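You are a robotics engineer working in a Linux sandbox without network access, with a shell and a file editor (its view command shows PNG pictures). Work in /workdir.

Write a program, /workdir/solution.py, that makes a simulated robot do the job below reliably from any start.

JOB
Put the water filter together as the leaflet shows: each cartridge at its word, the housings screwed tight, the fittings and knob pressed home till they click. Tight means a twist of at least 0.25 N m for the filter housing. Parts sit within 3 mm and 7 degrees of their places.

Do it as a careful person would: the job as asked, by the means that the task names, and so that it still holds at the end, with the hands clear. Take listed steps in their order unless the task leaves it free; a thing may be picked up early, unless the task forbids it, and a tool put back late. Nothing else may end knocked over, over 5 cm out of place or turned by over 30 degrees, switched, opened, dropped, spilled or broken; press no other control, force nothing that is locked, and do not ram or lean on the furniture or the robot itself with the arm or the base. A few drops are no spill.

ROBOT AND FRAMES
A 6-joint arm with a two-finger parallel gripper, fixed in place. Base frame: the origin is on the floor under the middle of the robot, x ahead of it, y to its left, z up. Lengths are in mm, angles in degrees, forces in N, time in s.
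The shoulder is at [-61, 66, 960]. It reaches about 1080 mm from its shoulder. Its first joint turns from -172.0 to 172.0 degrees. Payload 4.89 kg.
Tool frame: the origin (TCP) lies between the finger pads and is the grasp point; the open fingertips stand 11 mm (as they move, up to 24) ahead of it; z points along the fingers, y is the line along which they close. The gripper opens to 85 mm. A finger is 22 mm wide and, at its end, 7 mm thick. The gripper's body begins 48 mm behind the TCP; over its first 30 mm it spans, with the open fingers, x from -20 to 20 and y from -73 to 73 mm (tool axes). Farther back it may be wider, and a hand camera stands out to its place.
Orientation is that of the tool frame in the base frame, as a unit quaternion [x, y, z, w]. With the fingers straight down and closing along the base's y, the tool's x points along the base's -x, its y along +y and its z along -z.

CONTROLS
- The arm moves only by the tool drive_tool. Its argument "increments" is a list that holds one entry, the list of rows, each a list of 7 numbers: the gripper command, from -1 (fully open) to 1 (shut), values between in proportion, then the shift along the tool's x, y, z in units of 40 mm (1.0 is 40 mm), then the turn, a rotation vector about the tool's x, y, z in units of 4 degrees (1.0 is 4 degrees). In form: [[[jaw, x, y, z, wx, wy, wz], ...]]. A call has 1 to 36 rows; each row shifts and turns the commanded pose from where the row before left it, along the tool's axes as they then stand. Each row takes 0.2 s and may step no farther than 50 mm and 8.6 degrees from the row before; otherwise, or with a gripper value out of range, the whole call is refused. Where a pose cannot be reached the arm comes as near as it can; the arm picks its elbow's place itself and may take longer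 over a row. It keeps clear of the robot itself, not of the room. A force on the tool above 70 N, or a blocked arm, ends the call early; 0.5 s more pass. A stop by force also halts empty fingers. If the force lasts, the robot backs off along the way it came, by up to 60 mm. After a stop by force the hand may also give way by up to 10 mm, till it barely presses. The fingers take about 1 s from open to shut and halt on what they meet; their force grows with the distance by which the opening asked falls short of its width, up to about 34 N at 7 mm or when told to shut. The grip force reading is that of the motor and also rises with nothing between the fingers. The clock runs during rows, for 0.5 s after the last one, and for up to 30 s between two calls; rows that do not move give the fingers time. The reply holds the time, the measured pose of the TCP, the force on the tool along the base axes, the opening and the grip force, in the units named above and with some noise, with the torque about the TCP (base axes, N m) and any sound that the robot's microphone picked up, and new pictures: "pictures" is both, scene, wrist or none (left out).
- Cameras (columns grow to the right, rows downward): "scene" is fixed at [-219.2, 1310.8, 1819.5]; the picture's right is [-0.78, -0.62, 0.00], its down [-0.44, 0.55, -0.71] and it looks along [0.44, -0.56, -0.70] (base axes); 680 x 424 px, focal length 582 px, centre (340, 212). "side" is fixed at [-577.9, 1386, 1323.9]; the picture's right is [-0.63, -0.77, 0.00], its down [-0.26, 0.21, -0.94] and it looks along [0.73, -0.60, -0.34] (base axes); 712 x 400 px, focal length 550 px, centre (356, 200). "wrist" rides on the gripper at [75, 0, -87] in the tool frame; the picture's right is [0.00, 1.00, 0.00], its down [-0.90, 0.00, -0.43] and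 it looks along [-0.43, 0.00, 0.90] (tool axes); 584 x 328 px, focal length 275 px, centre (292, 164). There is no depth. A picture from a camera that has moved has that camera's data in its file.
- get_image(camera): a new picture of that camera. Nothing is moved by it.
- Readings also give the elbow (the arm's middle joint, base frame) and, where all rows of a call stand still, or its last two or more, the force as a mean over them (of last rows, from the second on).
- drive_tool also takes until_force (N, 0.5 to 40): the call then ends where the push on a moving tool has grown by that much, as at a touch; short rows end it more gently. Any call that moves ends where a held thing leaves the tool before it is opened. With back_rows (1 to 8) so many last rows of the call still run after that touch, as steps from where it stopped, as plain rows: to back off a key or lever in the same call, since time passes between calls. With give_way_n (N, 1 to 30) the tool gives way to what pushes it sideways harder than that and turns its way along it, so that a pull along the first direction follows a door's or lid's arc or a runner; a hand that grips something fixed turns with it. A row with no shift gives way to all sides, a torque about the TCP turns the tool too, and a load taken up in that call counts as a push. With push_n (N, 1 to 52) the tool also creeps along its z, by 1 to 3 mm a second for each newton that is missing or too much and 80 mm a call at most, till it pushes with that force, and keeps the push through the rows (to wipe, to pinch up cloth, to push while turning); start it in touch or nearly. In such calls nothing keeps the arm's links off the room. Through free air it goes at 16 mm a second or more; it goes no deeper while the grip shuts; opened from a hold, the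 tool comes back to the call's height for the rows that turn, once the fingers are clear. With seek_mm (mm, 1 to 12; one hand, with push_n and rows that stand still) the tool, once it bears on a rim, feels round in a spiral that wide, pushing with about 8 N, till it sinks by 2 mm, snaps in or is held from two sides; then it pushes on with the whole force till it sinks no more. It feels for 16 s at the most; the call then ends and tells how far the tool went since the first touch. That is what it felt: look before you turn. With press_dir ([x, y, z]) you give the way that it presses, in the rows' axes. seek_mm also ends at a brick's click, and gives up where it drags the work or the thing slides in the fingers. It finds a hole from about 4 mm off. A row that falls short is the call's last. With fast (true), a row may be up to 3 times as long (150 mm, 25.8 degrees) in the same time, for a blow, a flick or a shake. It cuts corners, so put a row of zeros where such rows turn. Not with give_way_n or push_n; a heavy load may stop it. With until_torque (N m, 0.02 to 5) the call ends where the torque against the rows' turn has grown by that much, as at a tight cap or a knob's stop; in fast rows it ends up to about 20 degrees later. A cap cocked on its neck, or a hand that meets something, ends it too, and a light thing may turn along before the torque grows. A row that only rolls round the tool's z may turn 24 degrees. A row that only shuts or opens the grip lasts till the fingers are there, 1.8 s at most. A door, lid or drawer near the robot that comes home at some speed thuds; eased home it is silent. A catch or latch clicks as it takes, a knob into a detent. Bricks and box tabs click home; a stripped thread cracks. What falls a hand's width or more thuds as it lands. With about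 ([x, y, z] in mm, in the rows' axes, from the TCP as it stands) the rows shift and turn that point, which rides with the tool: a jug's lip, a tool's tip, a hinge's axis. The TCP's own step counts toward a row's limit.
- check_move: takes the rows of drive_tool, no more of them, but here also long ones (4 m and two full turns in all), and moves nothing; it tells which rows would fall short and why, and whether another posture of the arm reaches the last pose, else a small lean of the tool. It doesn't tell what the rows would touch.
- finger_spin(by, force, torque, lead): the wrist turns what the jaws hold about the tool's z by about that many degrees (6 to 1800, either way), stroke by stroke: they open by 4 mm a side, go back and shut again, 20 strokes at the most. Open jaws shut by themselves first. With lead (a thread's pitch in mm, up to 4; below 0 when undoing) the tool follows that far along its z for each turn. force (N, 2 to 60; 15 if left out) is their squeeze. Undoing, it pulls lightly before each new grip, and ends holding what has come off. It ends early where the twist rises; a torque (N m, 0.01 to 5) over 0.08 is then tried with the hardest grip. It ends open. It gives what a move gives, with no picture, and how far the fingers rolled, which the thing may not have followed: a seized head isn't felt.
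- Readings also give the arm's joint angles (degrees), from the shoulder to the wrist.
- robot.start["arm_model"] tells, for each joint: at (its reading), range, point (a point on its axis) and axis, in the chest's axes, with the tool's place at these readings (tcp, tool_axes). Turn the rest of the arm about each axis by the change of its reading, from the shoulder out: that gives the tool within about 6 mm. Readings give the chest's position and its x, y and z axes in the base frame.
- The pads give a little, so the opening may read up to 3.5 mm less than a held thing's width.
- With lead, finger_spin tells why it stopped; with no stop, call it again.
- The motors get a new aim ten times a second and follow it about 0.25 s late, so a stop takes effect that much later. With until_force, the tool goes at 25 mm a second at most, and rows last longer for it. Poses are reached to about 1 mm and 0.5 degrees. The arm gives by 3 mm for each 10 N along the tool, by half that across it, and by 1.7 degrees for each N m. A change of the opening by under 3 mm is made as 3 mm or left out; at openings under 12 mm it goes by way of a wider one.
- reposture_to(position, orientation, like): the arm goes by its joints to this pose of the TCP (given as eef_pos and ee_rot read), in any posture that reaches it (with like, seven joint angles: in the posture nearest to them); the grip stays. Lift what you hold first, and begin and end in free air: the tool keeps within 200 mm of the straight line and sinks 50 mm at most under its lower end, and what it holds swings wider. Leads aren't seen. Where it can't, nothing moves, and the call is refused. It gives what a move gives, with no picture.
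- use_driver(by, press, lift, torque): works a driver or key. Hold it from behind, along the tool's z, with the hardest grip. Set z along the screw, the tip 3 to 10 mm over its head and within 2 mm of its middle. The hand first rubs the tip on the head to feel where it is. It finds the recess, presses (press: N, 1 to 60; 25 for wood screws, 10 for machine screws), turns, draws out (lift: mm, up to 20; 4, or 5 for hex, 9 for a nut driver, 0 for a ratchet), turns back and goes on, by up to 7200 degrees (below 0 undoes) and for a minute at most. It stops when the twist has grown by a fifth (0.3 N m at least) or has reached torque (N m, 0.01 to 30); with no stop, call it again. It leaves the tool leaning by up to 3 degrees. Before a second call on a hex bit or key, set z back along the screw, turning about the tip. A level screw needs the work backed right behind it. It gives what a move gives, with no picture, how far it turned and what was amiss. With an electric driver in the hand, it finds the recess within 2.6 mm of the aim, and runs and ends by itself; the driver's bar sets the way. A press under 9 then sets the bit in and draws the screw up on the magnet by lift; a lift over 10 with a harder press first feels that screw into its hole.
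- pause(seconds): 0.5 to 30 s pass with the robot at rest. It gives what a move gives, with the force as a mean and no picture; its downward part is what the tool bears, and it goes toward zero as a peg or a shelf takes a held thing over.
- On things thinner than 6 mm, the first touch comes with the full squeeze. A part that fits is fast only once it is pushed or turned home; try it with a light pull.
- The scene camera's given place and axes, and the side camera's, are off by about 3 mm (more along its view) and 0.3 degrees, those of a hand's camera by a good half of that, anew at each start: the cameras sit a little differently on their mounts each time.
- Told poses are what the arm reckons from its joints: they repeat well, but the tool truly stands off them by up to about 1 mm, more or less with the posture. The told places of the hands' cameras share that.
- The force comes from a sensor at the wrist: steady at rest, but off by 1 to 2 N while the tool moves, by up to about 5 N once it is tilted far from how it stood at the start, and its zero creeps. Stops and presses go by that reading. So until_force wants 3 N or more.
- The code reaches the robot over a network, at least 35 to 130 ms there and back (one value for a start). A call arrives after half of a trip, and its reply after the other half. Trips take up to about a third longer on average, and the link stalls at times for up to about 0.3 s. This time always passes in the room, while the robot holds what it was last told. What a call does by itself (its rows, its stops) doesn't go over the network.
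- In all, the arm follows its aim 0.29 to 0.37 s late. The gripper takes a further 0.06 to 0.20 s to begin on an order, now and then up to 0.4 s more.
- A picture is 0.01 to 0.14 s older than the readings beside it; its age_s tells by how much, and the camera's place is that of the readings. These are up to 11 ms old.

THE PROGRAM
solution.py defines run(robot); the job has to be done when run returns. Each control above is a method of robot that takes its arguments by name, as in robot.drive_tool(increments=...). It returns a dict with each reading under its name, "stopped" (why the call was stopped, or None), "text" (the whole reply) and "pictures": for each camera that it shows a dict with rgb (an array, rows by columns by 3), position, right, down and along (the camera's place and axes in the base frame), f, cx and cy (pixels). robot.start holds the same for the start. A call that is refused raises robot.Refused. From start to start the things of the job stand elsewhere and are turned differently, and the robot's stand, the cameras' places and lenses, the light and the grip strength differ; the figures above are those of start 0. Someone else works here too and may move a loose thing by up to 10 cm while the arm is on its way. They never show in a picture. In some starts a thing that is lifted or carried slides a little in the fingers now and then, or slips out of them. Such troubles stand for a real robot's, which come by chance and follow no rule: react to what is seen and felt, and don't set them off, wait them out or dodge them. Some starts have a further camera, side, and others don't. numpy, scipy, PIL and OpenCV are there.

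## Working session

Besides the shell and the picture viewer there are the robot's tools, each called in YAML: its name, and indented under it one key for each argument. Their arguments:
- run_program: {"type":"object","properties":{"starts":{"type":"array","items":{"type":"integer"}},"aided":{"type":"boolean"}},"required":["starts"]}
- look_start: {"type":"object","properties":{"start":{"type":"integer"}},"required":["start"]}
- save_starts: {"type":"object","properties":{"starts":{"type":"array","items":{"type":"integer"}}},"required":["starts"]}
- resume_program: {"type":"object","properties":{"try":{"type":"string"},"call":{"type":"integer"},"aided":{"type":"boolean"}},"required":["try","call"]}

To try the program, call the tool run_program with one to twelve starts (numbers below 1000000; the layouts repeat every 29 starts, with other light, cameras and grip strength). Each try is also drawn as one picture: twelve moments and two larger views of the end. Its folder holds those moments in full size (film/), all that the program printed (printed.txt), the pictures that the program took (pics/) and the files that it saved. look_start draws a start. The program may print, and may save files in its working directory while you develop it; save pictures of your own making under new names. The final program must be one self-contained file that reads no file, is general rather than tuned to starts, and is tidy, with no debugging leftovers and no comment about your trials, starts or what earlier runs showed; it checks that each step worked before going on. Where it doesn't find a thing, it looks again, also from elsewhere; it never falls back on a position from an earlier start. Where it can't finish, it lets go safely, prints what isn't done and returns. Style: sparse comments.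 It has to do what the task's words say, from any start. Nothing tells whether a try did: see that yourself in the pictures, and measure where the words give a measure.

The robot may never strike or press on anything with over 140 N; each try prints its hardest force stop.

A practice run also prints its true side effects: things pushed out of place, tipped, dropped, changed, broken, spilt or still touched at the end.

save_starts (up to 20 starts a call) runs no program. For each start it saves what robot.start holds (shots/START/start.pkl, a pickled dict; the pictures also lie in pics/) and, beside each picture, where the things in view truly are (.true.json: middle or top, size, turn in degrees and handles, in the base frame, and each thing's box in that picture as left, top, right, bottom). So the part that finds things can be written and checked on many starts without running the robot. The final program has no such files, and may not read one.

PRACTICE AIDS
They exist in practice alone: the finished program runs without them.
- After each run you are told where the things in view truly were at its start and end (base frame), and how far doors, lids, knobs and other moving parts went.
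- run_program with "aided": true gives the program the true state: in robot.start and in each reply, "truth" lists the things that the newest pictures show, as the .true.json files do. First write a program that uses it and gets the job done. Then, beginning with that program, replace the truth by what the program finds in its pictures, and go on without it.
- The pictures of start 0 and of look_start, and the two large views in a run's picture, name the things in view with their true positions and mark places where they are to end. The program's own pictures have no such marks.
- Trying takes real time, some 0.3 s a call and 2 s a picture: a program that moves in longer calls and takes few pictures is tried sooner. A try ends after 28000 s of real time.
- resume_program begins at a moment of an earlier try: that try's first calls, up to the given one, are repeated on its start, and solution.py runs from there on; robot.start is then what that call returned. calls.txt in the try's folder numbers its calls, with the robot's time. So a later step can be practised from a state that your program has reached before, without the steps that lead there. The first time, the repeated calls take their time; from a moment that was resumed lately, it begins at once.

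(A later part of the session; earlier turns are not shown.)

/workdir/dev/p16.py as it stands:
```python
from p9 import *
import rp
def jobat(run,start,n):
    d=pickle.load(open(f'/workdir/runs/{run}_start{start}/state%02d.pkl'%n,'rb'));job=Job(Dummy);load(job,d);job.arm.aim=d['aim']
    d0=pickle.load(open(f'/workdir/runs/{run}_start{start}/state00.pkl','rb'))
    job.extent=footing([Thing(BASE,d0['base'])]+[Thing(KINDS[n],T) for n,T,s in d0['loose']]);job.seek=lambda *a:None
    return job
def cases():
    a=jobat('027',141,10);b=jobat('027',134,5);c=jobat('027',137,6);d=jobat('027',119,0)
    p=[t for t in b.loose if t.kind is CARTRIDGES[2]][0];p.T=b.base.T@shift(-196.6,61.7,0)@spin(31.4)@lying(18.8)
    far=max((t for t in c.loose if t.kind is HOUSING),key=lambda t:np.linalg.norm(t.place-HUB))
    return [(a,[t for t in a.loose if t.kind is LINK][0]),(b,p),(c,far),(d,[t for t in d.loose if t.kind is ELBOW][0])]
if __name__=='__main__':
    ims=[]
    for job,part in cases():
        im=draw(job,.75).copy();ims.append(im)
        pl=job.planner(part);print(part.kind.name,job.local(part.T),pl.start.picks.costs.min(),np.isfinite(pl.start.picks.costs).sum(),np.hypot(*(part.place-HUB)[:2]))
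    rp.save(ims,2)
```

```bash
cd /workdir; cat src/j_job.py
```

```text
# ---------------------------------------------------------------- the job

SEARCH = ((0, 0), (3, 0), (-3, 0), (0, 2.8), (0, -2.8), (0, 0), (.8, 1.4), (-.8, -1.4), (1.6, 0), (-1.6, 0),
          (-.8, 1.4), (.8, -1.4), (6, 0), (-6, 0), (9, 0), (-9, 0))
TIGHT_TWIST = .3


def pinch(kind, held):
    """The point of the tool's frame about which a held part can pivot between the pads."""
    points = apply(held, kind.points)
    between_pads = points[(np.abs(points[:, 0]) < 11.5) & (np.abs(points[:, 2] - 4) < 20.5)]
    if not len(between_pads):
        return 14 * Z
    spread = np.abs(between_pads[:, 1])
    return between_pads[spread > spread.max() - 1].mean(0) * [1, 0, 1]


def sight_load(kind, held, view):
    """A held part's pose in the tool's frame, as a view shows it; it may have slid between the pads."""
    closing, pivot = view.tool[:3, 1], apply(view.tool, pinch(kind, held))
    ray = unit(pivot - view.eye)
    cross = np.cross(ray, closing)
    firm = weights(np.column_stack([ray, closing, cross]), (60, 20, 4), (4e3, 2e4, 4e3))

    def fitted(T):
        T = fit(kind.solid, T, [view], (2.5, 2, 1.5, 1.5), prior=(T, pivot, firm))
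        share, length = match(kind.solid, T, view)
        return share * min(length, 40) / 40, T

    share, T = fitted(view.tool @ held)
    # A slide along the line of sight doesn't show, so it is taken to be downward.
    way = unit(Z - closing * closing[2])
    way = way if abs(way @ cross) > .45 else cross
    pads = frame(np.column_stack([way, np.cross(closing, way), closing]), pivot)
    turns, play = (np.arange(-20, 21, 1.), (-3, -1.5, 0, 1.5, 3)) if kind.radius > 27 else ((0,), (0,))
    moves, options = slides(pads, np.arange(-14, 14.1, .8), play, turns), []
    for twist in (0, -8, 8, -14, 14, -20, 20) if kind in (LINK, ELBOW) and share < .45 else (0,):
        start = nudge(view.tool @ held, np.r_[0, 0, 0, np.radians(twist) * (view.tool @ held)[:3, 2]], pivot)
        options.append(fitted(fitted(scan(kind.solid, start, [view], moves))[1]))
    slid_share, slid = max(options, key=lambda option: option[0])
    if kind is SPOUT:
        # Its tube looks much the same at any lean towards the camera.
        slid_share -= .007 * apart(slid, T)
    note('load', kind.name, round(share, 2), delta(view.tool @ held, T, view.tool), 'slid', round(slid_share, 2), delta(view.tool @ held, slid, view.tool), 'SLID' * bool(slid_share > max(1.2 * share + .04, .25)))  #dbg
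    if slid_share > max(1.2 * share + .04, .25):
        T = slid
    elif share < .15:
        return held
    return inv(view.tool) @ T


def leanings(T, most):
    """Moves that turn a part a little about its stem and let it lean in its port by up to most degrees."""
    x, y = (a.ravel() for a in np.mgrid[-most:most + .1:.7, -most:most + .1:.7])
    leans = Rotation.from_rotvec(np.column_stack([x, y, 0 * x])[np.hypot(x, y) < most + .3], degrees=True).as_matrix()
    pivot = T @ shift(0, 0, 8)
    return (pivot @ frame(leans)[:, None] @ spin(np.arange(-2, 2.1)) @ inv(pivot)).reshape(-1, 4, 4)


@functools.cache
def presses(kind):
    """Tool poses in a part's frame that bear on it from above."""
    if kind is SPOUT:
        corner = shift(11, 0, -tip_reach(8.8))
        grips = [(spin(way) @ frame(turn(Y, tilt) @ DOWN, (-1.5, 0, 32.1)) @ corner, 8.8, 0)
                 for way in (-30, -15, 0, 15, 30, 45, 60, 120, 150, 180) for tilt in (45, 52, 60)]
        return Grips([grip for grip in grips if takes(kind.solid, moved(grip[0], 2 * Z), grip[1])], kind.turns)
    grips = fan(kind.points[:, 2].max() * Z, Y, -Z, 50.5 if kind is SEAL else 0, (.5,), tilts=(0,))
    return Grips([(S @ G, *rest) for S in spin(np.arange(0, 180, 15)) for G, *rest in grips], kind.turns)


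class Job(Bench):
    def __init__(self, robot):
        super().__init__(robot)
        self.steps, self.extent = leaflet_steps(), None

    def misfit(self, part, site):
        """How a part stands off its site: sideways, upward, tilted and turned."""
        T = inv(self.base.T @ site.home) @ part.T
        repeat = 360 if part.kind.marked else part.kind.repeat
        turned = wrap(heading(T[:3, 0]) * 360 / repeat) * repeat / 360 if repeat else 0
        return np.hypot(*T[:2, 3]), T[2, 3], angle(T[:3, 2], Z), turned

    def sits(self, part, site):
        aside, above, tilt, turned = self.misfit(part, site)
        high = {SEAL: 19, HOUSING: 3.5}.get(part.kind, 4.5 if part.kind in CARTRIDGES else 8)
        return (aside < 4 and above < high and tilt < (20 if part.kind in (SEAL, SPOUT) else 10)
                and abs(turned) < (20 if part.kind is SPOUT else 4.5))

    def on_base(self, part):
        x, y, z = apply(inv(self.base.T) @ part.T, part.kind.points).T
        return np.any((np.abs(x) < 142) & (np.abs(y) < 64) & (z > DECK - 3))

    def planner(self, part, *without):
        return Planner(self.space(part, *without), part, self.extent)

    def fail(self, pose):
        self.failures.append(pose)
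        raise Changed

    def shut_in(self, part):
        """Whether a far part would be out of reach over what is fitted by the time that its turn comes."""
        if np.linalg.norm((part.place - HUB)[:2]) < 900:
            return False
        sites = [site for step in self.steps for site in step]
        last = max(i for i, site in enumerate(sites) if site.kind is part.kind)
        things = [thing for thing in self.things() if not thing.kind.fans]
        things += [Thing(site.kind, self.base.T @ site.home) for site in sites[:last]]
        space = Space(self.frame, stamped(self.strange, self.frame, things))
        return Holds(space, part.kind.grips, part.T, PICK).costs.min() > 16

    def hinders(self, part, site):
        """Whether a part has to be laid on free bench before a site's turn goes on."""
        wanted = [other for other in self.loose if other.kind is site.kind]
        leans = not part.rests and not part.laid and (not wanted or any(part.meets(other, -6) for other in wanted))
        if part.kind is site.kind:
            return leans and not part.site
        return leans or self.on_base(part)

    def covers(self, part, site):
        foot = np.hypot(*site.kind.points[site.kind.points[:, 2] < 13, :2].T).max()
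        points = apply(inv(self.base.T) @ part.T, part.kind.points)
        over = np.linalg.norm(points[:, :2] - site.home[:2, 3], axis=1) < foot + 1
        return part.kind.fans and np.any(over & (points[:, 2] > DECK - 3))

    def clear_away(self, part):
        """An action that takes a part to free bench, or rolls it towards a place where it can be taken; or None."""
        planner = self.planner(part)
        move = planner.rescue()
        if not (move and move.firm) and part.rolls < 3 and (stroke := planner.roll()):
            return functools.partial(self.roll, part, *stroke)
        return move and functools.partial(self.carry, part, move)

    def choose(self, site):
        """The next thing to do for a site, or None."""
        for part in self.loose:
            if part.kind.fans and (self.hinders(part, site) or self.shut_in(part)):
                if action := self.clear_away(part):
                    return action
        if not any(part.kind is site.kind for part in self.loose) and not self.seek(site.kind):
            raise Stuck(f'no {site.kind.name} was found')
        covering = {part for part in self.loose if self.covers(part, site)}
        parts = [part for part in self.loose if part.kind is site.kind and covering <= {part}]
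        parts.sort(key=lambda part: (
            not self.on_base(part), np.linalg.norm(part.place - apply(self.base.T, site.home[:3, 3]))))
        for part in parts:
            if move := self.planner(part).home(site, self.base.T):
                return functools.partial(self.carry, part, move, site)
        for part in parts:
            if not part.laid and (move := self.planner(part).rescue()) and move.firm:
                return functools.partial(self.carry, part, move)
        for part, other in itertools.product(parts, self.loose):
            gap = np.linalg.norm(other.place - part.place) - other.kind.radius - part.kind.radius
            if other is not part and other.kind.fans and gap < 70:
                freed = self.planner(part, other)
                if freed.home(site, self.base.T) or not part.laid and freed.aside():
                    if action := self.clear_away(other):
                        return action
        return next(filter(None, (self.clear_away(part) for part in parts if not part.laid)), None)

    def sight_loose(self, part, views, pose):
        """Refit a part to views on the way to a tool pose at it, and give up the plan if it isn't where it was."""
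        planned = Thing(part.kind, part.T)
        if part.site is None:
            self.confirm(part, views)
        else:
            self.still_seated(part, part.site, views[-1])
        if part.kind.marked and (T := read_dial(part.T, views[-1])) is not None:
            part.T = T
        if part.strayed and part.kind in CARTRIDGES and label_is_low(part.T, views[-1], screens(self.things(), part)):
            note('END FOR END')  #dbg
            part.T = part.T @ part.kind.end_for_end
        if np.linalg.norm(part.place - planned.place) > 4 or apart(part.T, planned.T) > 7:
            part.surprises += 1
            if part.surprises > 2:
                self.fail(pose)
            raise Changed

    def roll(self, part, pose, way):
        """Roll a part over the bench under the shut fingertips."""
        arm, offset = self.arm, pose[:3, 3] - part.place
        view = self.travel(self.space(), backed(pose, 60), 0)
        if view is None:
            self.fail(pose)
        self.sight_loose(part, [view], pose)
        for stroke in range(ROLLS):
            touch = frame(pose[:3, :3], part.place + offset + stroke * way)
            arm.line(moved(touch, 9 * Z), 8)
            arm.line(moved(touch, -5 * Z), 2, loaded=True, until_force=4)
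            note('roll', part.kind.name, way, np.round(arm.pose[:3, 3] - touch[:3, 3], 1), arm.stopped, arm.force)  #dbg
            end = moved(arm.aim, 2 * way)
            arm.follow([*between(arm.aim, end, 2.5), end, end, *between(end, moved(end, 12 * Z), 3)], loaded=True)
        arm.line(backed(arm.aim, 60), 12)
        part.rolls += 1
        self.lose(part, part.place + ROLLS * way)

    def pick(self, part, move):
        """Grip a part; its pose in the tool's frame."""
        arm, kind = self.arm, part.kind
        space, near = self.space(), standoff(kind, move.hold, move.width)
        views = []
        for back in (near + 60, near):
            pose = backed(part.T @ move.hold, back)
            if back > near and not space.free(pose, move.gape, SNUG)[0]:
                continue
            if views:
                arm.line(pose, 20, look=True)
            views.append(self.view() if views else self.travel(space, pose, move.gape))
            if views[-1] is None:
                self.fail(part.T @ move.hold)
            self.sight_loose(part, views[-1:] if part.rests else views, part.T @ move.hold)
        pose = part.T @ move.hold
        arm.line(pose, 5, until_force=6)
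        short = np.linalg.norm(arm.pose[:3, 3] - pose[:3, 3])
        if short < 3.5:
            if arm.stopped:
                arm.line(moved(arm.aim, 1.2 * Z))
            arm.grip(0, look=True, loaded=True)
        note('pick', kind.name, 'short', round(short, 1), arm.stopped, 'opening', arm.opening, move.width, 'F', arm.force)  #dbg
        if short >= 3.5 or not -4.5 < arm.opening - move.width < 3.5:
            arm.grip(move.gape)
            arm.line(backed(arm.aim, near), 10)
            self.failures.append(pose)
            self.lose(part, part.place)
        view, held, part.site = self.view(), inv(arm.pose) @ part.T, None
        part.doubts = part.surprises = 0
        held[1, 3] = inv(move.hold)[1, 3]
        T = view.tool @ held
        prior = level(T, apply(view.tool, 14 * Z), max(part.slack, .1))
        prior[2][:] += weights(np.eye(3), (5, 5, 5), (3e3, 3e3, 3e3))
        others = screens(self.things(part), part)
        seen = fit(kind.solid, T, [view], (3, 2.5, 2, 1.5, 1.5), others, prior)
        share = support(Thing(kind, seen), [view], others)
        note('held', round(share, 2), delta(T, seen, view.tool))  #dbg
        return inv(view.tool) @ seen if share > .25 else held

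    def carrying(self, part, width):
        """Make sure that the part is still in the hand."""
        arm = self.arm
        if arm.opening < width - 4.5 or 'left the tool' in (arm.stopped or ''):
            note('dropped', arm.stopped, arm.opening, arm.heard)  #dbg
            near, part.laid, self.disturbed = arm.pose[:3, 3], False, True
            arm.grip(max(width + 10, 30))
            self.lose(part, near)

    def bring(self, part, held, width, target):
        """Carry the part to the pose target; a view from there, or None if there is no way."""
        space, pose = self.space(part), target @ inv(held)
        path = space.way(self.arm.aim, pose, width, apply(held, part.kind.solid.skin(7)))
        if path is None or not space.free(pose, width, TIGHT)[0]:
            return None
        arrived = self.arm.follow(path, look=True)
        self.carrying(part, width)
        note('bring', arrived, len(path), self.arm.stopped, self.arm.opening)  #dbg
        return self.view() if arrived else None

    def lower(self, pose, width, part):
        """Go down to a pose, or till something is touched."""
        arm = self.arm
        slow = moved(pose, 18 * Z)
        steps = [*between(arm.aim, slow, 5)] if arm.aim[2, 3] > slow[2, 3] else []
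        arm.follow(steps + [*between(steps[-1] if steps else arm.aim, pose, 2.2)], loaded=True, until_force=5.5)
        self.carrying(part, width)

    def let_go(self, part, held):
        """Open, draw back, and take a view of the part."""
        arm = self.arm
        width = arm.opening + 6.5
        arm.grip(width, loaded=True)
        near = standoff(part.kind, inv(held), width)
        far = backed(arm.aim, near + 50)
        steps = [arm.aim, *between(arm.aim, backed(arm.aim, near), 9)]
        if self.space(part).free(far, width, SNUG)[0]:
            steps += [*between(steps[-1], far, 25)]
        arm.follow(steps, look=True)
        return self.view()

    def lay(self, part, held, width, target, site=None):
        """Put a held part down on the bench, or back into the site from which it was taken."""
        view = self.bring(part, held, width, moved(target, 15 * Z))
        if view:
            held = sight_load(part.kind, held, view)
            self.lower(moved(target, -2 * Z) @ inv(held), width, part)
        else:
            self.lower(moved(self.arm.aim, (TABLE - self.arm.aim[2, 3]) * Z), width, part)
        part.T = self.arm.pose @ held
        part.T = moved(part.T, (target[2, 3] - part.T[2, 3]) * Z * bool(view))
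        view = self.let_go(part, held)
        if site:
            self.check_seated(part, site, view)
< truncated lines 293-312 >
...:
                break
            home = moved(home, unit(push) * min(np.linalg.norm(push) / 2.6, 1.1))
            arm.line(moved(home, (height - sunk - 1) * Z), loaded=True)
        return False

    def hemmed_in(self, way):
        """Whether the held part meets something on a small move to one side."""
        arm, here = self.arm, self.arm.aim
        arm.follow([here] * 3, loaded=True)
        free = arm.force
        arm.follow([moved(here, 2 * way)] * 4, loaded=True)
        push = (free - arm.force) @ way
        note('hemmed', round(push, 1))  #dbg
        arm.follow([here], loaded=True)
        return push > 1.2

    def insert(self, part, held, move, site):
        """Bring a held part down into its site. Its pose in the hand then, and what kept it out, if anything."""
        arm, kind, width = self.arm, part.kind, move.width
        local, spot = inv(self.base.T) @ move.target, site.home[:3, 3]
        view = self.bring(part, held, width, moved(move.target, (site.mouth + 14) * Z))
        if view is None:
            return held, 'no room'
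        for along, aside in SEARCH:
            held = sight_load(kind, held, view)
            base = self.sight_base(view, spot, [(kind.solid, view.tool @ held)])
            if base is None:
                return held, 'base moved'
            home = base @ local @ inv(held)
            if not self.space(part).free(moved(home, (site.drop + 3) * Z), width + 5, TIGHT, 0)[0]:
                return held, 'no room'
            sideways = unit(home[:3, 1] * [1, 1, 0])
            offset = aside * sideways + along * np.cross(sideways, Z)
            home = moved(home, offset)
            note('insert', kind.name, along, aside)  #dbg
            arm.line(moved(home, (site.mouth + 6) * Z), 10)
            # This far out, a stem may sink as deep beside its port as in it.
            beside = abs(along) > 5 and site.mouth < 13
            if self.enter(part, width, home, site) and (not beside or self.hemmed_in(unit(offset))):
                return held, None
            fell_short, lift = arm.fell_short, max(home[2, 3] + site.mouth + 9 - arm.aim[2, 3], 7)
            arm.line(moved(arm.aim, lift * Z), 6, look=True, loaded=True)
            if fell_short:
                return held, 'no room'
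            view = self.view()
        return held, 'blocked'

    def sight_seated(self, part, site, views, widely=False):
        """Refit a part that should be in its site; whether it shows there. widely: however it leans or is turned."""
        kind, others = part.kind, screens(self.things(part), part)
        base = self.sight_base(views[-1], site.home[:3, 3], [(kind.solid, part.T)])
        base = self.base.T if base is None else base
        T = frame(turn(Z, heading(part.T[:3, 0])), apply(base, site.home[:3, 3]))
        if kind is SPOUT:
            starts = [(S, leanings(S, 17.5 if widely else 7)) for S in moved(T, Z) @ spin(np.arange(-16, 17, 4))]
        else:
            lifts = moved(np.eye(4), np.outer(np.arange(-1, min(site.mouth, 18), .7), Z))
            turns = np.arange(0, 360, 6) if widely else np.arange(-18, 19, 6) if kind is ELBOW else [0]
            starts = [(S, lifts) for S in T @ spin(turns)]
        firm = weights(np.eye(3), (40, 40, 40 if kind is SPOUT else 3), (1e4, 1e4, 30))
        fits = []
        for T, moves in starts:
            T = scan(kind.solid, T, views, moves, others)
            T = fit(kind.solid, T, views, (3, 2.5, 2, 1.5, 1.5), others, (T, T[:3, 3], firm))
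            fits.append((support(Thing(kind, T), views, others), T))
        share, T = max(fits, key=lambda option: option[0])
        if kind.marked and (dial := read_dial(T, views[-1])) is not None:
            T = dial
        note('seated', kind.name, round(share, 2), len(views), np.round(self.misfit(Thing(kind, self.base.T @ inv(base) @ T), site), 1))  #dbg
        if share < .42 and kind.repeat == 360 and not widely:
            return len(views) > 1 and self.sight_seated(part, site, views, True)
        if share < (.3 if widely else .23):
            return False
        part.T, part.slack, part.site = self.base.T @ inv(base) @ T, 1, site
        return True

    def check_seated(self, part, site, view):
        """Make sure that a part stands in its site. One view doesn't tell the spout's lean from its turn."""
        if part.kind is not SPOUT and self.sight_seated(part, site, [view]):
            return
        views = [view] * (part.kind is SPOUT) + self.look_round(part.place, 170 + part.kind.radius)
        if not views or not self.sight_seated(part, site, views):
            self.lose(part, part.place)

    def still_seated(self, part, site, view):
        """Refit a part that was seen in its site, and look again if it no longer shows there."""
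        if part.kind is SPOUT:
            before = self.base.T
            self.sight_base(view, site.home[:3, 3], [(SPOUT.solid, part.T)])
            part.T = self.base.T @ inv(before) @ part.T
            shown = support(part, [view], screens(self.things(), part), 3) > .2
        else:
            shown = self.sight_seated(part, site, [view])
        if not shown and not part.doubts:
            part.doubts = 1
            self.check_seated(part, site, view)
            raise Changed

    def push(self, pose, forces):
        """Bear down from about a pose, harder each time, till something clicks. Whether it did."""
        arm = self.arm
        arm.heard.clear()
        for force in forces:
            arm.line(moved(pose, -(force / 2.4 + 6) * Z), 1.5, loaded=True, until_force=force)
            note('press', force, np.round(arm.pose[:3, 3] - pose[:3, 3], 1), arm.stopped, arm.force, arm.heard)  #dbg
            if arm.heard:
                return 'pop' not in arm.heard[-1]
        return False

    def carry(self, part, move, site=None):
        note('CARRY', part.kind.name, self.local(part.T), 'to', self.local(move.target), 'seated' if move.seated else 'aside', 'cost', round(move.cost, 1), 'gape', move.gape, 'tilts', np.round([angle((T @ move.hold)[:3, 2], -Z) for T in (part.T, move.target)]))  #dbg
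        former_site, held = part.site, self.pick(part, move)
        origin = self.arm.pose @ held
        if not move.seated:
            self.lay(part, held, move.width, move.target)
            return
        held, hitch = self.insert(part, held, move, site)
        if not hitch:
            part.T = self.arm.pose @ held
            part.T = moved(part.T, -self.misfit(part, site)[1] * Z)
            self.check_seated(part, site, self.let_go(part, held))
            return
        note('HITCH', hitch)  #dbg
        self.failures.append(move.target @ move.hold)
        self.disturbed = self.disturbed or hitch != 'no room'
        self.lay(part, held, move.width, origin, former_site)
        if hitch == 'blocked' and (part.kind is HOUSING or part.kind is KNOB and part.strayed):
            # The two ends of these look alike, so it may have been taken the wrong way round.
            part.T = part.T @ part.kind.end_for_end

    def press(self, part, site, forces):
        """Bear on a part from above; whether it clicked or, for a seal, was felt to lie on the deck.

        The spout is held by its tube and set straight first.
        """
        arm, kind, grips = self.arm, part.kind, presses(part.kind)
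        spare, turned = (12, self.misfit(part, site)[3]) if kind is SPOUT else (0, 0)
        space, home = self.space(part), self.base.T @ site.home
        tiers = [(margins, spare, dislike) for margins, _, dislike in PLACE]
        holds = Holds(space, grips, home @ spin(turned), tiers)
        costs = holds.costs + .1 * effort(arm.aim, holds.poses)
        if turned:
            costs += Holds(space, grips, home, tiers).costs
        if not np.isfinite(costs.min()):
            raise Stuck(f'there is no room to press the {kind.name}')
        pose, width = holds.poses[costs.argmin()], grips.widths[0]
        view = self.travel(self.space(), backed(pose, 65), width + spare)
        if view is None:
            self.fail(pose)
        self.still_seated(part, site, view)
        if not self.sits(part, site):
            raise Changed
        pose, home = self.base.T @ site.home @ inv(home) @ pose, self.base.T @ site.home
        lift = (max(self.misfit(part, site)[1], 0) + 5) * Z
        if kind is SPOUT:
            along_pads = unit(np.cross(pose[:3, 1], Z))
            lean = along_pads * (along_pads @ (apply(part.T, 38 * Z) - apply(home, 38 * Z)))
            arm.line(moved(pose, lift + lean), 5, until_force=6)
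            arm.grip(0, loaded=True)
            pose, part.T = home @ spin(-turned) @ inv(home) @ pose, home
        arm.line(moved(pose, lift), 20, loaded=kind is SPOUT)
        felt = self.push(pose, forces) or kind is SEAL and arm.pose[2, 3] - pose[2, 3] < 3.4
        above = moved(pose, lift)
        arm.follow([width + spare, *between(arm.aim, above, 6), *between(above, backed(above, 60), 12)], look=True)
        self.check_seated(part, site, self.view())
        return felt

    def screw(self, part, site):
        """Turn a housing down its neck, stroke by stroke, till it is tight."""
        arm, width = self.arm, HOUSING.grips.widths[0]

        def pose(turned):
            top = apply(self.base.T @ site.home, (97.5 - 21 + tip_reach(width) - min(turned / 180, 6)) * Z)
            return frame(turn(Z, Posture(frame(DOWN, top)).angles[0] + 160) @ DOWN, top)

        def stroke(degrees, step, **options):
            rows = max(int(np.ceil(abs(degrees) / step)), 1)
            arm.follow([*(arm.aim @ spin(np.arange(1, rows + 1) * degrees / rows))], **options)

        view = self.travel(self.space(), backed(pose(0), 40), width + 14)
        if view is None:
            raise Changed
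        self.still_seated(part, site, view)
        if not self.sits(part, site):
            raise Changed
        turned, tight = 0, False
        while not tight and turned < 1600:
            arm.line(pose(turned), 5, until_force=8)
            arm.follow([0, backed(arm.aim, -1.2)], loaded=True)
            zero, start = arm.moment[2], Posture(arm.pose).angles[3]
            if abs(arm.opening - width) > 4:
                break
            quick = np.clip(900 - turned, 0, 320)
            if quick:
                stroke(quick, 23, loaded=True, until_torque=.16)
            if not arm.stopped and quick < 320:
                stroke(320 - quick, 4, loaded=True, until_torque=TIGHT_TWIST)
            tight = bool(arm.stopped)
            if tight:
                note('stopped', arm.stopped, round(start - Posture(arm.pose).angles[3]), round(arm.moment[2] - zero, 2), arm.force, arm.heard)  #dbg
                for _ in range(12):
                    if arm.moment[2] - zero > TIGHT_TWIST + .04 or Posture(arm.aim).angles[3] < -166:
                        break
                    stroke(3, 3, loaded=True)
                tight = arm.moment[2] - zero > TIGHT_TWIST
            done = start - Posture(arm.pose).angles[3]
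            turned += done
            note('stroke', round(turned), round(arm.moment[2] - zero, 2), arm.force, arm.opening, arm.heard)  #dbg
            arm.grip(width + 11, loaded=True)
            if not tight:
                stroke(-done, 23)
        arm.grip(width + 11)
        arm.line(backed(arm.aim, 70), 15, look=True)
        site.home = moved(site.home, -6 * Z)
        self.check_seated(part, site, self.view())
        if not tight:
            site.home = moved(site.home, 6 * Z)
        return tight

    def finish(self, part, site):
        """Whether a part that sits in its site is now home."""
        if part.kind is HOUSING:
            return self.screw(part, site)
        if part.kind is SEAL and (self.misfit(part, site)[1] > 2.5 or self.misfit(part, site)[2] > 5):
            if self.press(part, site, (7,)) and self.sits(part, site):
                return True
        elif part.kind is LINK:
            self.press(part, site, (34,))
        elif part.kind is not SEAL and part.kind not in CARTRIDGES and not site.clicked:
            site.clicked = self.press(part, site, (26, 34, 40))
            site.presses += 1
            if not site.clicked and site.presses < 3:
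                return False
        _, above, tilt, turned = self.misfit(part, site)
        return above < 3 and tilt < 7 and abs(turned) < 6

    def work_on(self, sites):
        """One move or one finishing touch for a step's open sites. False if there is none to make."""
        if self.disturbed:
            self.review()
        for site in sites:
            for part in self.loose:
                if part.kind is site.kind and self.sits(part, site):
                    if self.finish(part, site):
                        self.loose.remove(part)
                        self.fitted.append(site)
                        note('DONE', site.kind.name, self.arm.reply['t'])  #dbg
                        checkpoint(self)  #dbg
                    return True
        for site in sites:
            if action := self.choose(site):
                action()
                return True
        return False

    def do_step(self, step):
        standstills = 0
        for _ in range(10 * len(step) + 6):
            sites = [site for site in step if site not in self.fitted]
            if not sites:
                return
            if self.arm.reply['t'] > LIMIT: raise Stuck('time')  #dbg
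            with contextlib.suppress(Changed):
                if not self.work_on(sites):
                    standstills += 1
                    if standstills > 2:
                        raise Stuck(f'the {sites[0].kind.name} lies where it cannot be gripped')
                    self.failures.clear()
                    self.disturbed = True
        if any(site not in self.fitted for site in step):
            raise Stuck(f'the {sites[0].kind.name} did not go home')

    def assemble(self):
        if self.base is not None: self.survey = lambda: None  #dbg
        self.survey()
        checkpoint(self)  #dbg
        if STOP_AFTER_SURVEY: return  #dbg
        self.extent = footing(self.things())
        for step in self.steps:
            self.do_step(step)

    def withdraw(self):
        """Set down whatever is still in the hand, and lift the hand clear."""
        arm = self.arm
        if arm.jaws == 0 and arm.opening > 3:
            arm.line(moved(arm.aim, (TABLE - arm.aim[2, 3]) * Z), 4, loaded=True, until_force=5)
            arm.grip(arm.opening + 10)
        arm.line(moved(arm.aim, max(TABLE + 260 - arm.aim[2, 3], 20) * Z), 25)


def run(robot):
    job = Job(robot)
    restore(job)  #dbg
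    try:
        job.assemble()
    except (Stuck, robot.Refused, ValueError) as reason:
        print('Stopped:', reason)
    job.withdraw()
    left = [site.kind.name for step in job.steps for site in step if site not in job.fitted]
    print('Not done: ' + ', '.join(left) if left else 'The water filter is assembled.')
```

```bash
cd /workdir; grep -n -B6 -A30 "heard: thud" runs/035_start318/log.txt | cut -c1-220 | head -60; tail -5 runs/035_start318/calls.txt | cut -c1-200; python3 - <<'E'
from PIL import Image
im=Image.open('/workdir/runs/035_start318/film.png'); print(im.size)
E
```

```text
265-confirm housing 0.58 [0.3 0.1 0. ] 0.0
266-view 101 [ 818. -395.  870.] 587.4
267-confirm housing 0.62 [-0.3  0.7  0. ] 0.0
268-pick housing short 0.4 None opening 56.7 56.3 F [ 0.08 -0.1  -0.43]
269-view 102 [ 818. -396.  831.] 591.9
270-held 0.52 [-0.1  0.2  0. ][ 0. -0.  0.]
271:dropped stopped in row 7: the held thing left the tool; the commanded pose is now the measured one 14.3 ['heard: thud']
272-seek housing [ 818.  -396.   985.7]
273-view 103 [ 808. -379.  978.] 597.5
274-view 104 [ 875. -349.  974.] 599.0
275-view 105 [  92. -730. 1005.] 609.3
276-view 106 [  81. -511. 1004.] 611.5
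277-view 107 [ 259. -492. 1005.] 614.0
278-view 108 [ 270. -741. 1004.] 616.1
279-view 109 [ 382. -733.  995.] 617.6
280-view 110 [ 438. -483. 1004.] 619.8
281-view 111 [ 610. -485. 1004.] 621.5
282-view 112 [ 586. -645. 1005.] 623.2
283-view 113 [ 743. -611. 1000.] 624.9
284-view 114 [ 768. -480. 1005.] 626.4
285-view 115 [ 140. -768. 1003.] 644.9
286-view 116 [ 126. -549. 1004.] 647.8
287-view 117 [ 306. -529. 1004.] 649.5
288-view 118 [ 284. -718. 1005.] 652.3
289-view 119 [ 438. -735. 1001.] 654.9
290-view 120 [ 485. -520. 1004.] 657.0
291-view 121 [ 656. -522. 1003.] 658.9
292-view 122 [ 621. -680. 1003.] 660.7
293-view 123 [ 731. -645.  980.] 662.2
294-view 124 [ 777. -488. 1000.] 663.9
295-REVIEW
296-view 125 [  92. -730. 1003.] 681.1
297-view 126 [  80. -511. 1004.] 683.8
298-view 127 [ 260. -492. 1004.] 685.7
299-view 128 [ 270. -742. 1003.] 687.8
300-view 129 [ 382. -732.  994.] 689.3
301-view 130 [ 438. -482. 1004.] 691.4
240 779.1 s drive_tool
241 781.7 s drive_tool
242 783.1 s drive_tool
243 785.7 s drive_tool
244 801.6 s drive_tool
(1280, 1000)
```

View /workdir/runs/035_start318/film.png

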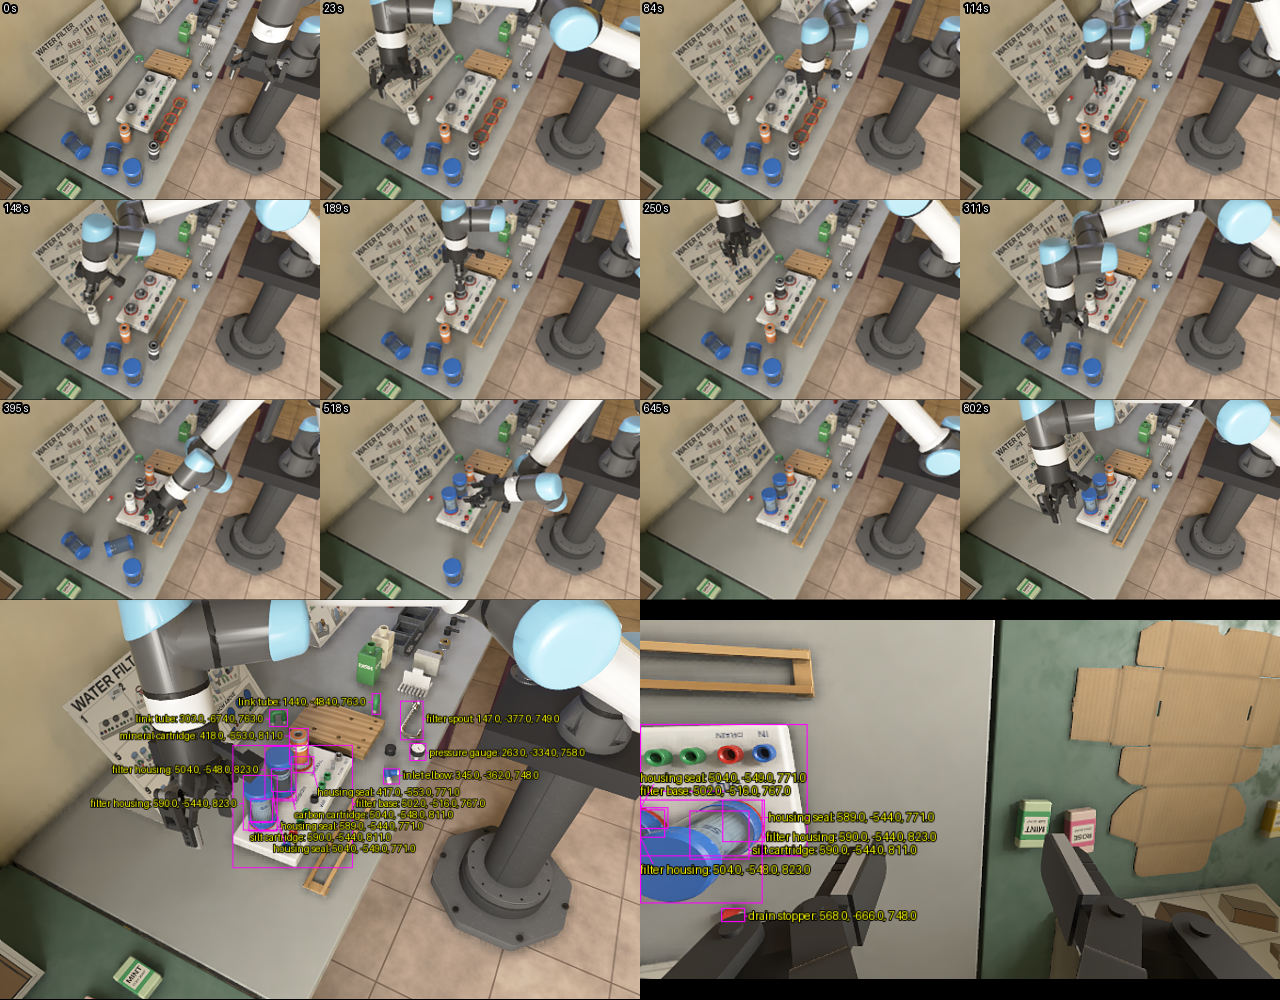

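```bash
cd /workdir; cat src/g_space.py; cat dev/p26.py; cat dev/dbg.py
```

```text
# ---------------------------------------------------------------- free space

CELL, CORNER, CELLS = 1.25, np.array([-660., -460]), (880, 1280)


def cell_places(coarse=1):
    rows, columns = np.mgrid[:CELLS[0]:coarse, :CELLS[1]:coarse] + (coarse - 1) / 2
    return CORNER[0] + CELL * columns, CORNER[1] + CELL * rows


@functools.lru_cache(100)
def relief(solid, pose):
    T = np.reshape(pose, (4, 4))
    corners = (apply(T, solid.skin(40))[:, :2] - CORNER) / CELL
    (x0, y0), (x1, y1) = np.clip([corners.min(0) - 8, corners.max(0) + 9], 0, CELLS[::-1]).astype(int)
    rows, columns = np.mgrid[y0:y1, x0:x1].reshape(2, -1)
    eye = T[:3, 3] + 1e5 * Z
    rays = unit(np.column_stack([CORNER[0] + CELL * columns, CORNER[1] + CELL * rows, 0 * rows]) - eye)
    return rows, columns, eye[2] + solid.cast(apply(inv(T), eye), rays @ T[:3, :3])[0] * rays[:, 2]


def stamped(heights, bench, things):
    """A map of heights over the bench, raised by some things."""
    heights = heights.copy()
    for thing in things:
        rows, columns, tops = relief(thing.kind.solid, tuple((inv(bench) @ thing.T).flat))
        heights[rows, columns] = np.maximum(heights[rows, columns], tops)
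    return heights


class Space:
    """What stands on the bench, as a map of heights, and which poses and paths keep clear of it."""

    def __init__(self, bench, heights, failures=()):
        self.bench, self.to_bench, self.heights, self.failures = bench, inv(bench), heights, failures
        self.grown = {}
        coarse = cv2.dilate(heights, np.ones((9, 9), np.uint8))[4::8, 4::8]
        reach = np.hypot(*np.mgrid[-8:9, -8:9]) * 8 * CELL
        self.for_links = ndimage.grey_dilation(coarse, footprint=reach < LINK_GIRTH,
                                               structure=np.sqrt(np.maximum(LINK_GIRTH ** 2 - reach ** 2, 0)))

    def headroom(self, T, points, margin):
        """How high the lowest of the points, carried to poses T, is over what lies within margin of it."""
        if margin not in self.grown:
            self.grown[margin] = cv2.dilate(self.heights, disc(margin / CELL))
        return self.over(self.grown[margin], CELL, apply(self.to_bench @ T, points))

    @staticmethod
    def over(heights, cell, points):
        column = np.clip((points[..., 0] - CORNER[0]) / cell + .5, 0, heights.shape[1] - 1).astype(int)
        row = np.clip((points[..., 1] - CORNER[1]) / cell + .5, 0, heights.shape[0] - 1).astype(int)
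        return (points[..., 2] - heights[row, column]).min(-1)

    def reaches(self, T):
        """Which tool poses the arm can take with its links clear of everything."""
        posture = Posture(T.reshape(-1, 4, 4))
        return posture.possible() & (self.over(self.for_links, 8 * CELL, apply(self.to_bench, posture.links)) > 0)

    def fits(self, T, ok, width, margins, floor=None, load=None):
        """Which of the tool poses marked ok keep pads, knuckles and body that far from everything.

        floor: how near the pads may come to what is under them. load: points of a held thing.
        """
        tests = list(zip(hand_points(round(width)), margins, (margins[0] if floor is None else floor, *margins[1:])))
        if load is not None:
            tests.append((load, margins[0], margins[0]))
        ok = ok.copy()
        for points, margin, height in tests:
            if ok.any():
                ok[ok] = self.headroom(T[ok], points, margin) > height
        return ok

    def free(self, T, width, margins, floor=None, load=None):
        return self.fits(T.reshape(-1, 4, 4), self.reaches(T), width, margins, floor, load)

    def disfavour(self, poses):
        """A cost for tool poses like those that have not worked before."""
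        return sum(8 * (np.linalg.norm(poses[:, :3, 3] - T[:3, 3], axis=1) < 25) * (apart(poses, T) < 20)
                   for T in self.failures)

    def raised(self, T, width, load=None):
        """The pose T, lifted till hand and load are clear."""
        poses = moved(T, np.outer(np.arange(0, 260, 5), Z))
        return poses[self.free(poses, width, SNUG, load=load).argmax()]

    def route(self, start, end, width, load=None):
        """Poses that lead from start to end, or None. A load is carried no higher than it has to be."""
        A, B = self.raised(start, width, load), self.raised(end, width, load)

        def passable(P, Q, back=0):
            poses = between(P, Q, 14, 4, back)
            far = np.minimum(*(np.linalg.norm(poses[:, :3, 3] - E[:3, 3], axis=1) + 3 * apart(poses, E)
                               for E in (A, B))) > 50
            return (self.free(poses[far], width, WIDE, load=load).all()
                    and self.free(poses[~far], width, TIGHT, load=load).all())

        def inward(T):
            return unit(unit((HUB - T[:3, 3]) * [1, 1, 0]) - self.bench[:3, 1])

        def leg(P, Q, step):
            return [] if np.allclose(P, Q) else [*between(P, Q, step)]

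        def under(T, floor):
            return moved(T, np.outer(np.arange(floor[2, 3] - T[2, 3] + 20, -10, 25), Z))

        low = min(A[2, 3], B[2, 3])
        for height, pull in sorted(itertools.product((0, 20, 45, 75, 110, 150, 200, 260), (0, 50, 130)),
                                   key=lambda option: option[0] + 1.5 * option[1]):
            P, Q = (moved(T, max(0, low + height - T[2, 3]) * Z + pull * inward(T)) for T in (A, B))
            if not self.free(np.array([P, Q]), width, TIGHT, load=load).all():
                continue
            for back in (0, HAND) if angle(A[:3, 2], B[:3, 2]) > 20 else (0,):
                if passable(P, Q, back) and (not pull or passable(A, P) and passable(Q, B)):
                    if load is not None and not pull:
                        P = next((T for T in under(P, A) if passable(T, Q, back)), P)
                        Q = next((T for T in under(Q, B) if passable(P, T, back)), Q)
                    rise, sink = leg(start, A, 12) + leg(A, P, 35), leg(Q, B, 35) + leg(B, end, 12)
                    return rise + rise[-1:] + [*between(P, Q, back=back)] + [Q][:len(sink)] + sink
        return None

    def way(self, start, end, width, load=None):
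        """A route, if need be by a place high over the bench where the hand hangs straight and rolls round."""
        if (path := self.route(start, end, width, load)) is not None:
            return path
        if not self.reaches(start)[0]:
            return self.way_out(start, end, width, load)
        for place in apply(self.bench, [(0, -60, 300), (200, 0, 300), (-150, -60, 300)]):
            slew = Posture(frame(DOWN, place)).angles[0]
            hanging = [frame(orientation(np.array([slew, 0, 0, Posture(T).angles[3]])), place) for T in (start, end)]
            stages, path = [start, *hanging, end], []
            for A, B in zip(stages, stages[1:]):
                if (leg := self.route(A, B, width, load)) is None:
                    break
                path += leg
            else:
                return path
        return None

    def way_out(self, start, end, width, load):
        """A route from a pose in which the links are nearer to things than they should be."""
        for reach, lift, degrees in itertools.product((20, 50, 100), (5, 25, 60), range(0, 360, 45)):
            top = moved(start, lift * Z)
            leg = between(top, moved(top, reach * turn(Z, degrees) @ X), 12)
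            if self.reaches(leg[-1])[0] and self.fits(leg, np.ones(len(leg), bool), width, SNUG, load=load).all():
                path = self.way(leg[-1], end, width, load)
                return path and [*between(start, top, 12), *leg, *path]
        return None


TIGHT, SNUG, ROOMY, WIDE = (1, 2.5, 5), (2.5, 5, 10), (5, 9, 15), (15, 15, 15)


def first_heights(bench):
    """What is taken to be in the way before the bench has been seen: the robot's stand alone."""
    x, y = cell_places()
    hub = apply(inv(bench), HUB)
    return np.where(np.hypot(x - hub[0], y - hub[1]) < 110, 330, 0).astype(np.float32)


def first_cover(bench, tool):
    """Heights that cover the unseen bench: higher towards the leaflet, but not where the hand already is."""
    x, y = cell_places()
    here = apply(inv(bench), tool[:3, 3])
    return np.minimum(np.clip((y - 110) * 2.5, 175, 420),
                      here[2] - 35 + 2 * np.maximum(np.hypot(x - here[0], y - here[1]) - 110, 0)).astype(np.float32)


def lookouts(mount, target, distance, tilts=(0, 15, 30, 45)):
    """Tool poses from which the hand camera has target in the clear part of its picture."""
    ways = np.array([turn(Z, a) @ turn(Y, t) @ -Z for t in tilts for a in range(0, 360, 30 if t else 360)])
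    level_ways = turn(Z, np.arange(0, 360, 15)) @ X
    along, right = (x.reshape(-1, 3) for x in np.broadcast_arrays(ways[:, None], level_ways))
    down = unit(np.cross(along, right))
    R = np.stack([np.cross(down, along), down, along], -1) @ turn(X, -7)
    return frame(R, target - distance * along) @ inv(mount), angle(along, -Z)


def effort(A, B):
    """About how many rows it takes from pose A to poses B."""
    slew, pitch, yaw, roll = np.moveaxis(Posture(B).angles - Posture(A).angles, -1, 0)
    turned = np.sqrt((slew + roll) ** 2 + pitch ** 2 + yaw ** 2)
    return np.maximum(np.linalg.norm(B[..., :3, 3] - A[..., :3, 3], axis=-1) / ROW_SHIFT, turned / ROW_TURN)


def footing(things):
    """Points that are surely over the bench, whose edge a part may overhang."""
    return np.vstack([thing.place if thing.kind.fans else apply(thing.T, thing.kind.points) for thing in things])


def within(points, bench, x, y):
    """How far places on the bench lie inside the smallest convex patch that holds the low ones of some points."""
    points = apply(inv(bench), points)
    sides = ConvexHull(points[(points[:, 2] < 60) & (points[:, 2] > -2), :2]).equations
    return -(np.multiply.outer(x, sides[:, 0]) + np.multiply.outer(y, sides[:, 1]) + sides[:, 2]).max(-1)


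def strange_heights(views, bench, known, complete):
    """Heights that cover whatever stands about besides the known things.

    complete: the whole kit is known, so that nothing else lies among its parts.
    """
    coarse = 4
    x, y = cell_places(coarse)
    chart = Chart(views, bench, (x[0, 0], y[0, 0]), (x[0, -1] + 1.5 * coarse * CELL, y[-1, 0] + 1.5 * coarse * CELL),
                  coarse * CELL)
    taken = cv2.dilate(stamped(np.zeros(CELLS, np.float32), bench, known), disc(22 / CELL))[2::coarse, 2::coarse] > 0
    if complete:
        taken |= within(np.vstack([apply(thing.T, thing.kind.points) for thing in known]), bench, x, y) > -10
    filled = chart.filled(0)
    front = np.median(np.where(filled, 0, y).min(0)[np.abs(x[0]) < 350])
    strange = cv2.morphologyEx((filled & ~taken & (y > front + 20)).astype(np.uint8), cv2.MORPH_OPEN, disc(2)) > 0
    strange = filled & (cv2.dilate(strange.astype(np.uint8), disc(1)) > 0)
    heights = np.zeros(x.shape, np.float32)
    for z in range(10, 180, 10):
        heights[strange] = z
        strange &= chart.filled(z)
    heights[strange] = np.maximum(175, 2 * (y[strange] - 160))
    heights = np.maximum(heights, 2 * (y - 380))
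    return np.maximum(first_heights(bench), np.kron(heights, np.ones((coarse, coarse)))).astype(np.float32)
from p16 import *
job=jobat('032',297,8)
site=[s for st in job.steps for s in st if s not in job.fitted][0]
part=[t for t in job.loose if t.kind is HOUSING][0]
move=job.planner(part).home(site,job.base.T)
sp=job.space(part); held=inv(move.hold)
start=part.T@move.hold; end=moved(move.target,(site.mouth+14)*Z)@move.hold
load=apply(held,HOUSING.solid.skin(7))
path=sp.way(start,end,move.width,load)
for T in path: print(apply(inv(job.base.T),T[:3,3]).round(), 'low', (apply(T,load)[:,2].min()-740).round(), Posture(T).angles.round())
print(site.mouth)


import os, pickle, time
PICS = []
STOP_AFTER_SURVEY = False
KINDS = {k.name: k for k in [BASE, BLOCK, RACK, LEAFLET] + [k for k, _ in KIT]}
np.set_printoptions(suppress=True, precision=2, linewidth=200)
def note(*a):
    with open('log.txt', 'a') as f: print(*a, file=f)
def delta(A, B, tool):
    p = apply(tool, 14 * Z)
    D = B @ inv(A)
    return str(np.round((apply(D, p) - p) @ tool[:3, :3], 1)) + str(np.round(Rotation.from_matrix(D[:3, :3]).as_rotvec(degrees=True) @ tool[:3, :3], 1))
def dump(job):
    sites = [s for st in job.steps for s in st]
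    return dict(t=job.arm.reply['t'], error=job.error, base=job.base.T, frame=job.frame, strange=job.strange[::4, ::4].copy(), aim=job.arm.aim, jaws=job.arm.jaws,
                loose=[(t.kind.name, t.T, t.slack) for t in job.loose], fitted=[(sites.index(s), s.home) for s in job.fitted])
def load(job, d):
    sites = [s for st in job.steps for s in st]
    job.error, job.base, job.frame = d['error'], Thing(BASE, d['base']), d['frame']
    job.strange = np.kron(d['strange'], np.ones((4, 4))).astype(np.float32)
    job.loose = [Thing(KINDS[n], T, s) for n, T, s in d['loose']]
    job.fitted = [sites[i] for i, _ in d['fitted']]
    for i, h in d['fitted']: sites[i].home = h
def checkpoint(job):
    pickle.dump(dump(job), open('state%02d.pkl' % len(job.fitted), 'wb'))
    note('checkpoint', len(job.fitted), job.arm.reply['t'])
RESUME = None
def restore(job):
    if RESUME and job.arm.reply['t'] > 1:
        d = pickle.load(open(RESUME, 'rb')); load(job, d); job.arm.jaws = d['jaws']
LIMIT = 1500
```

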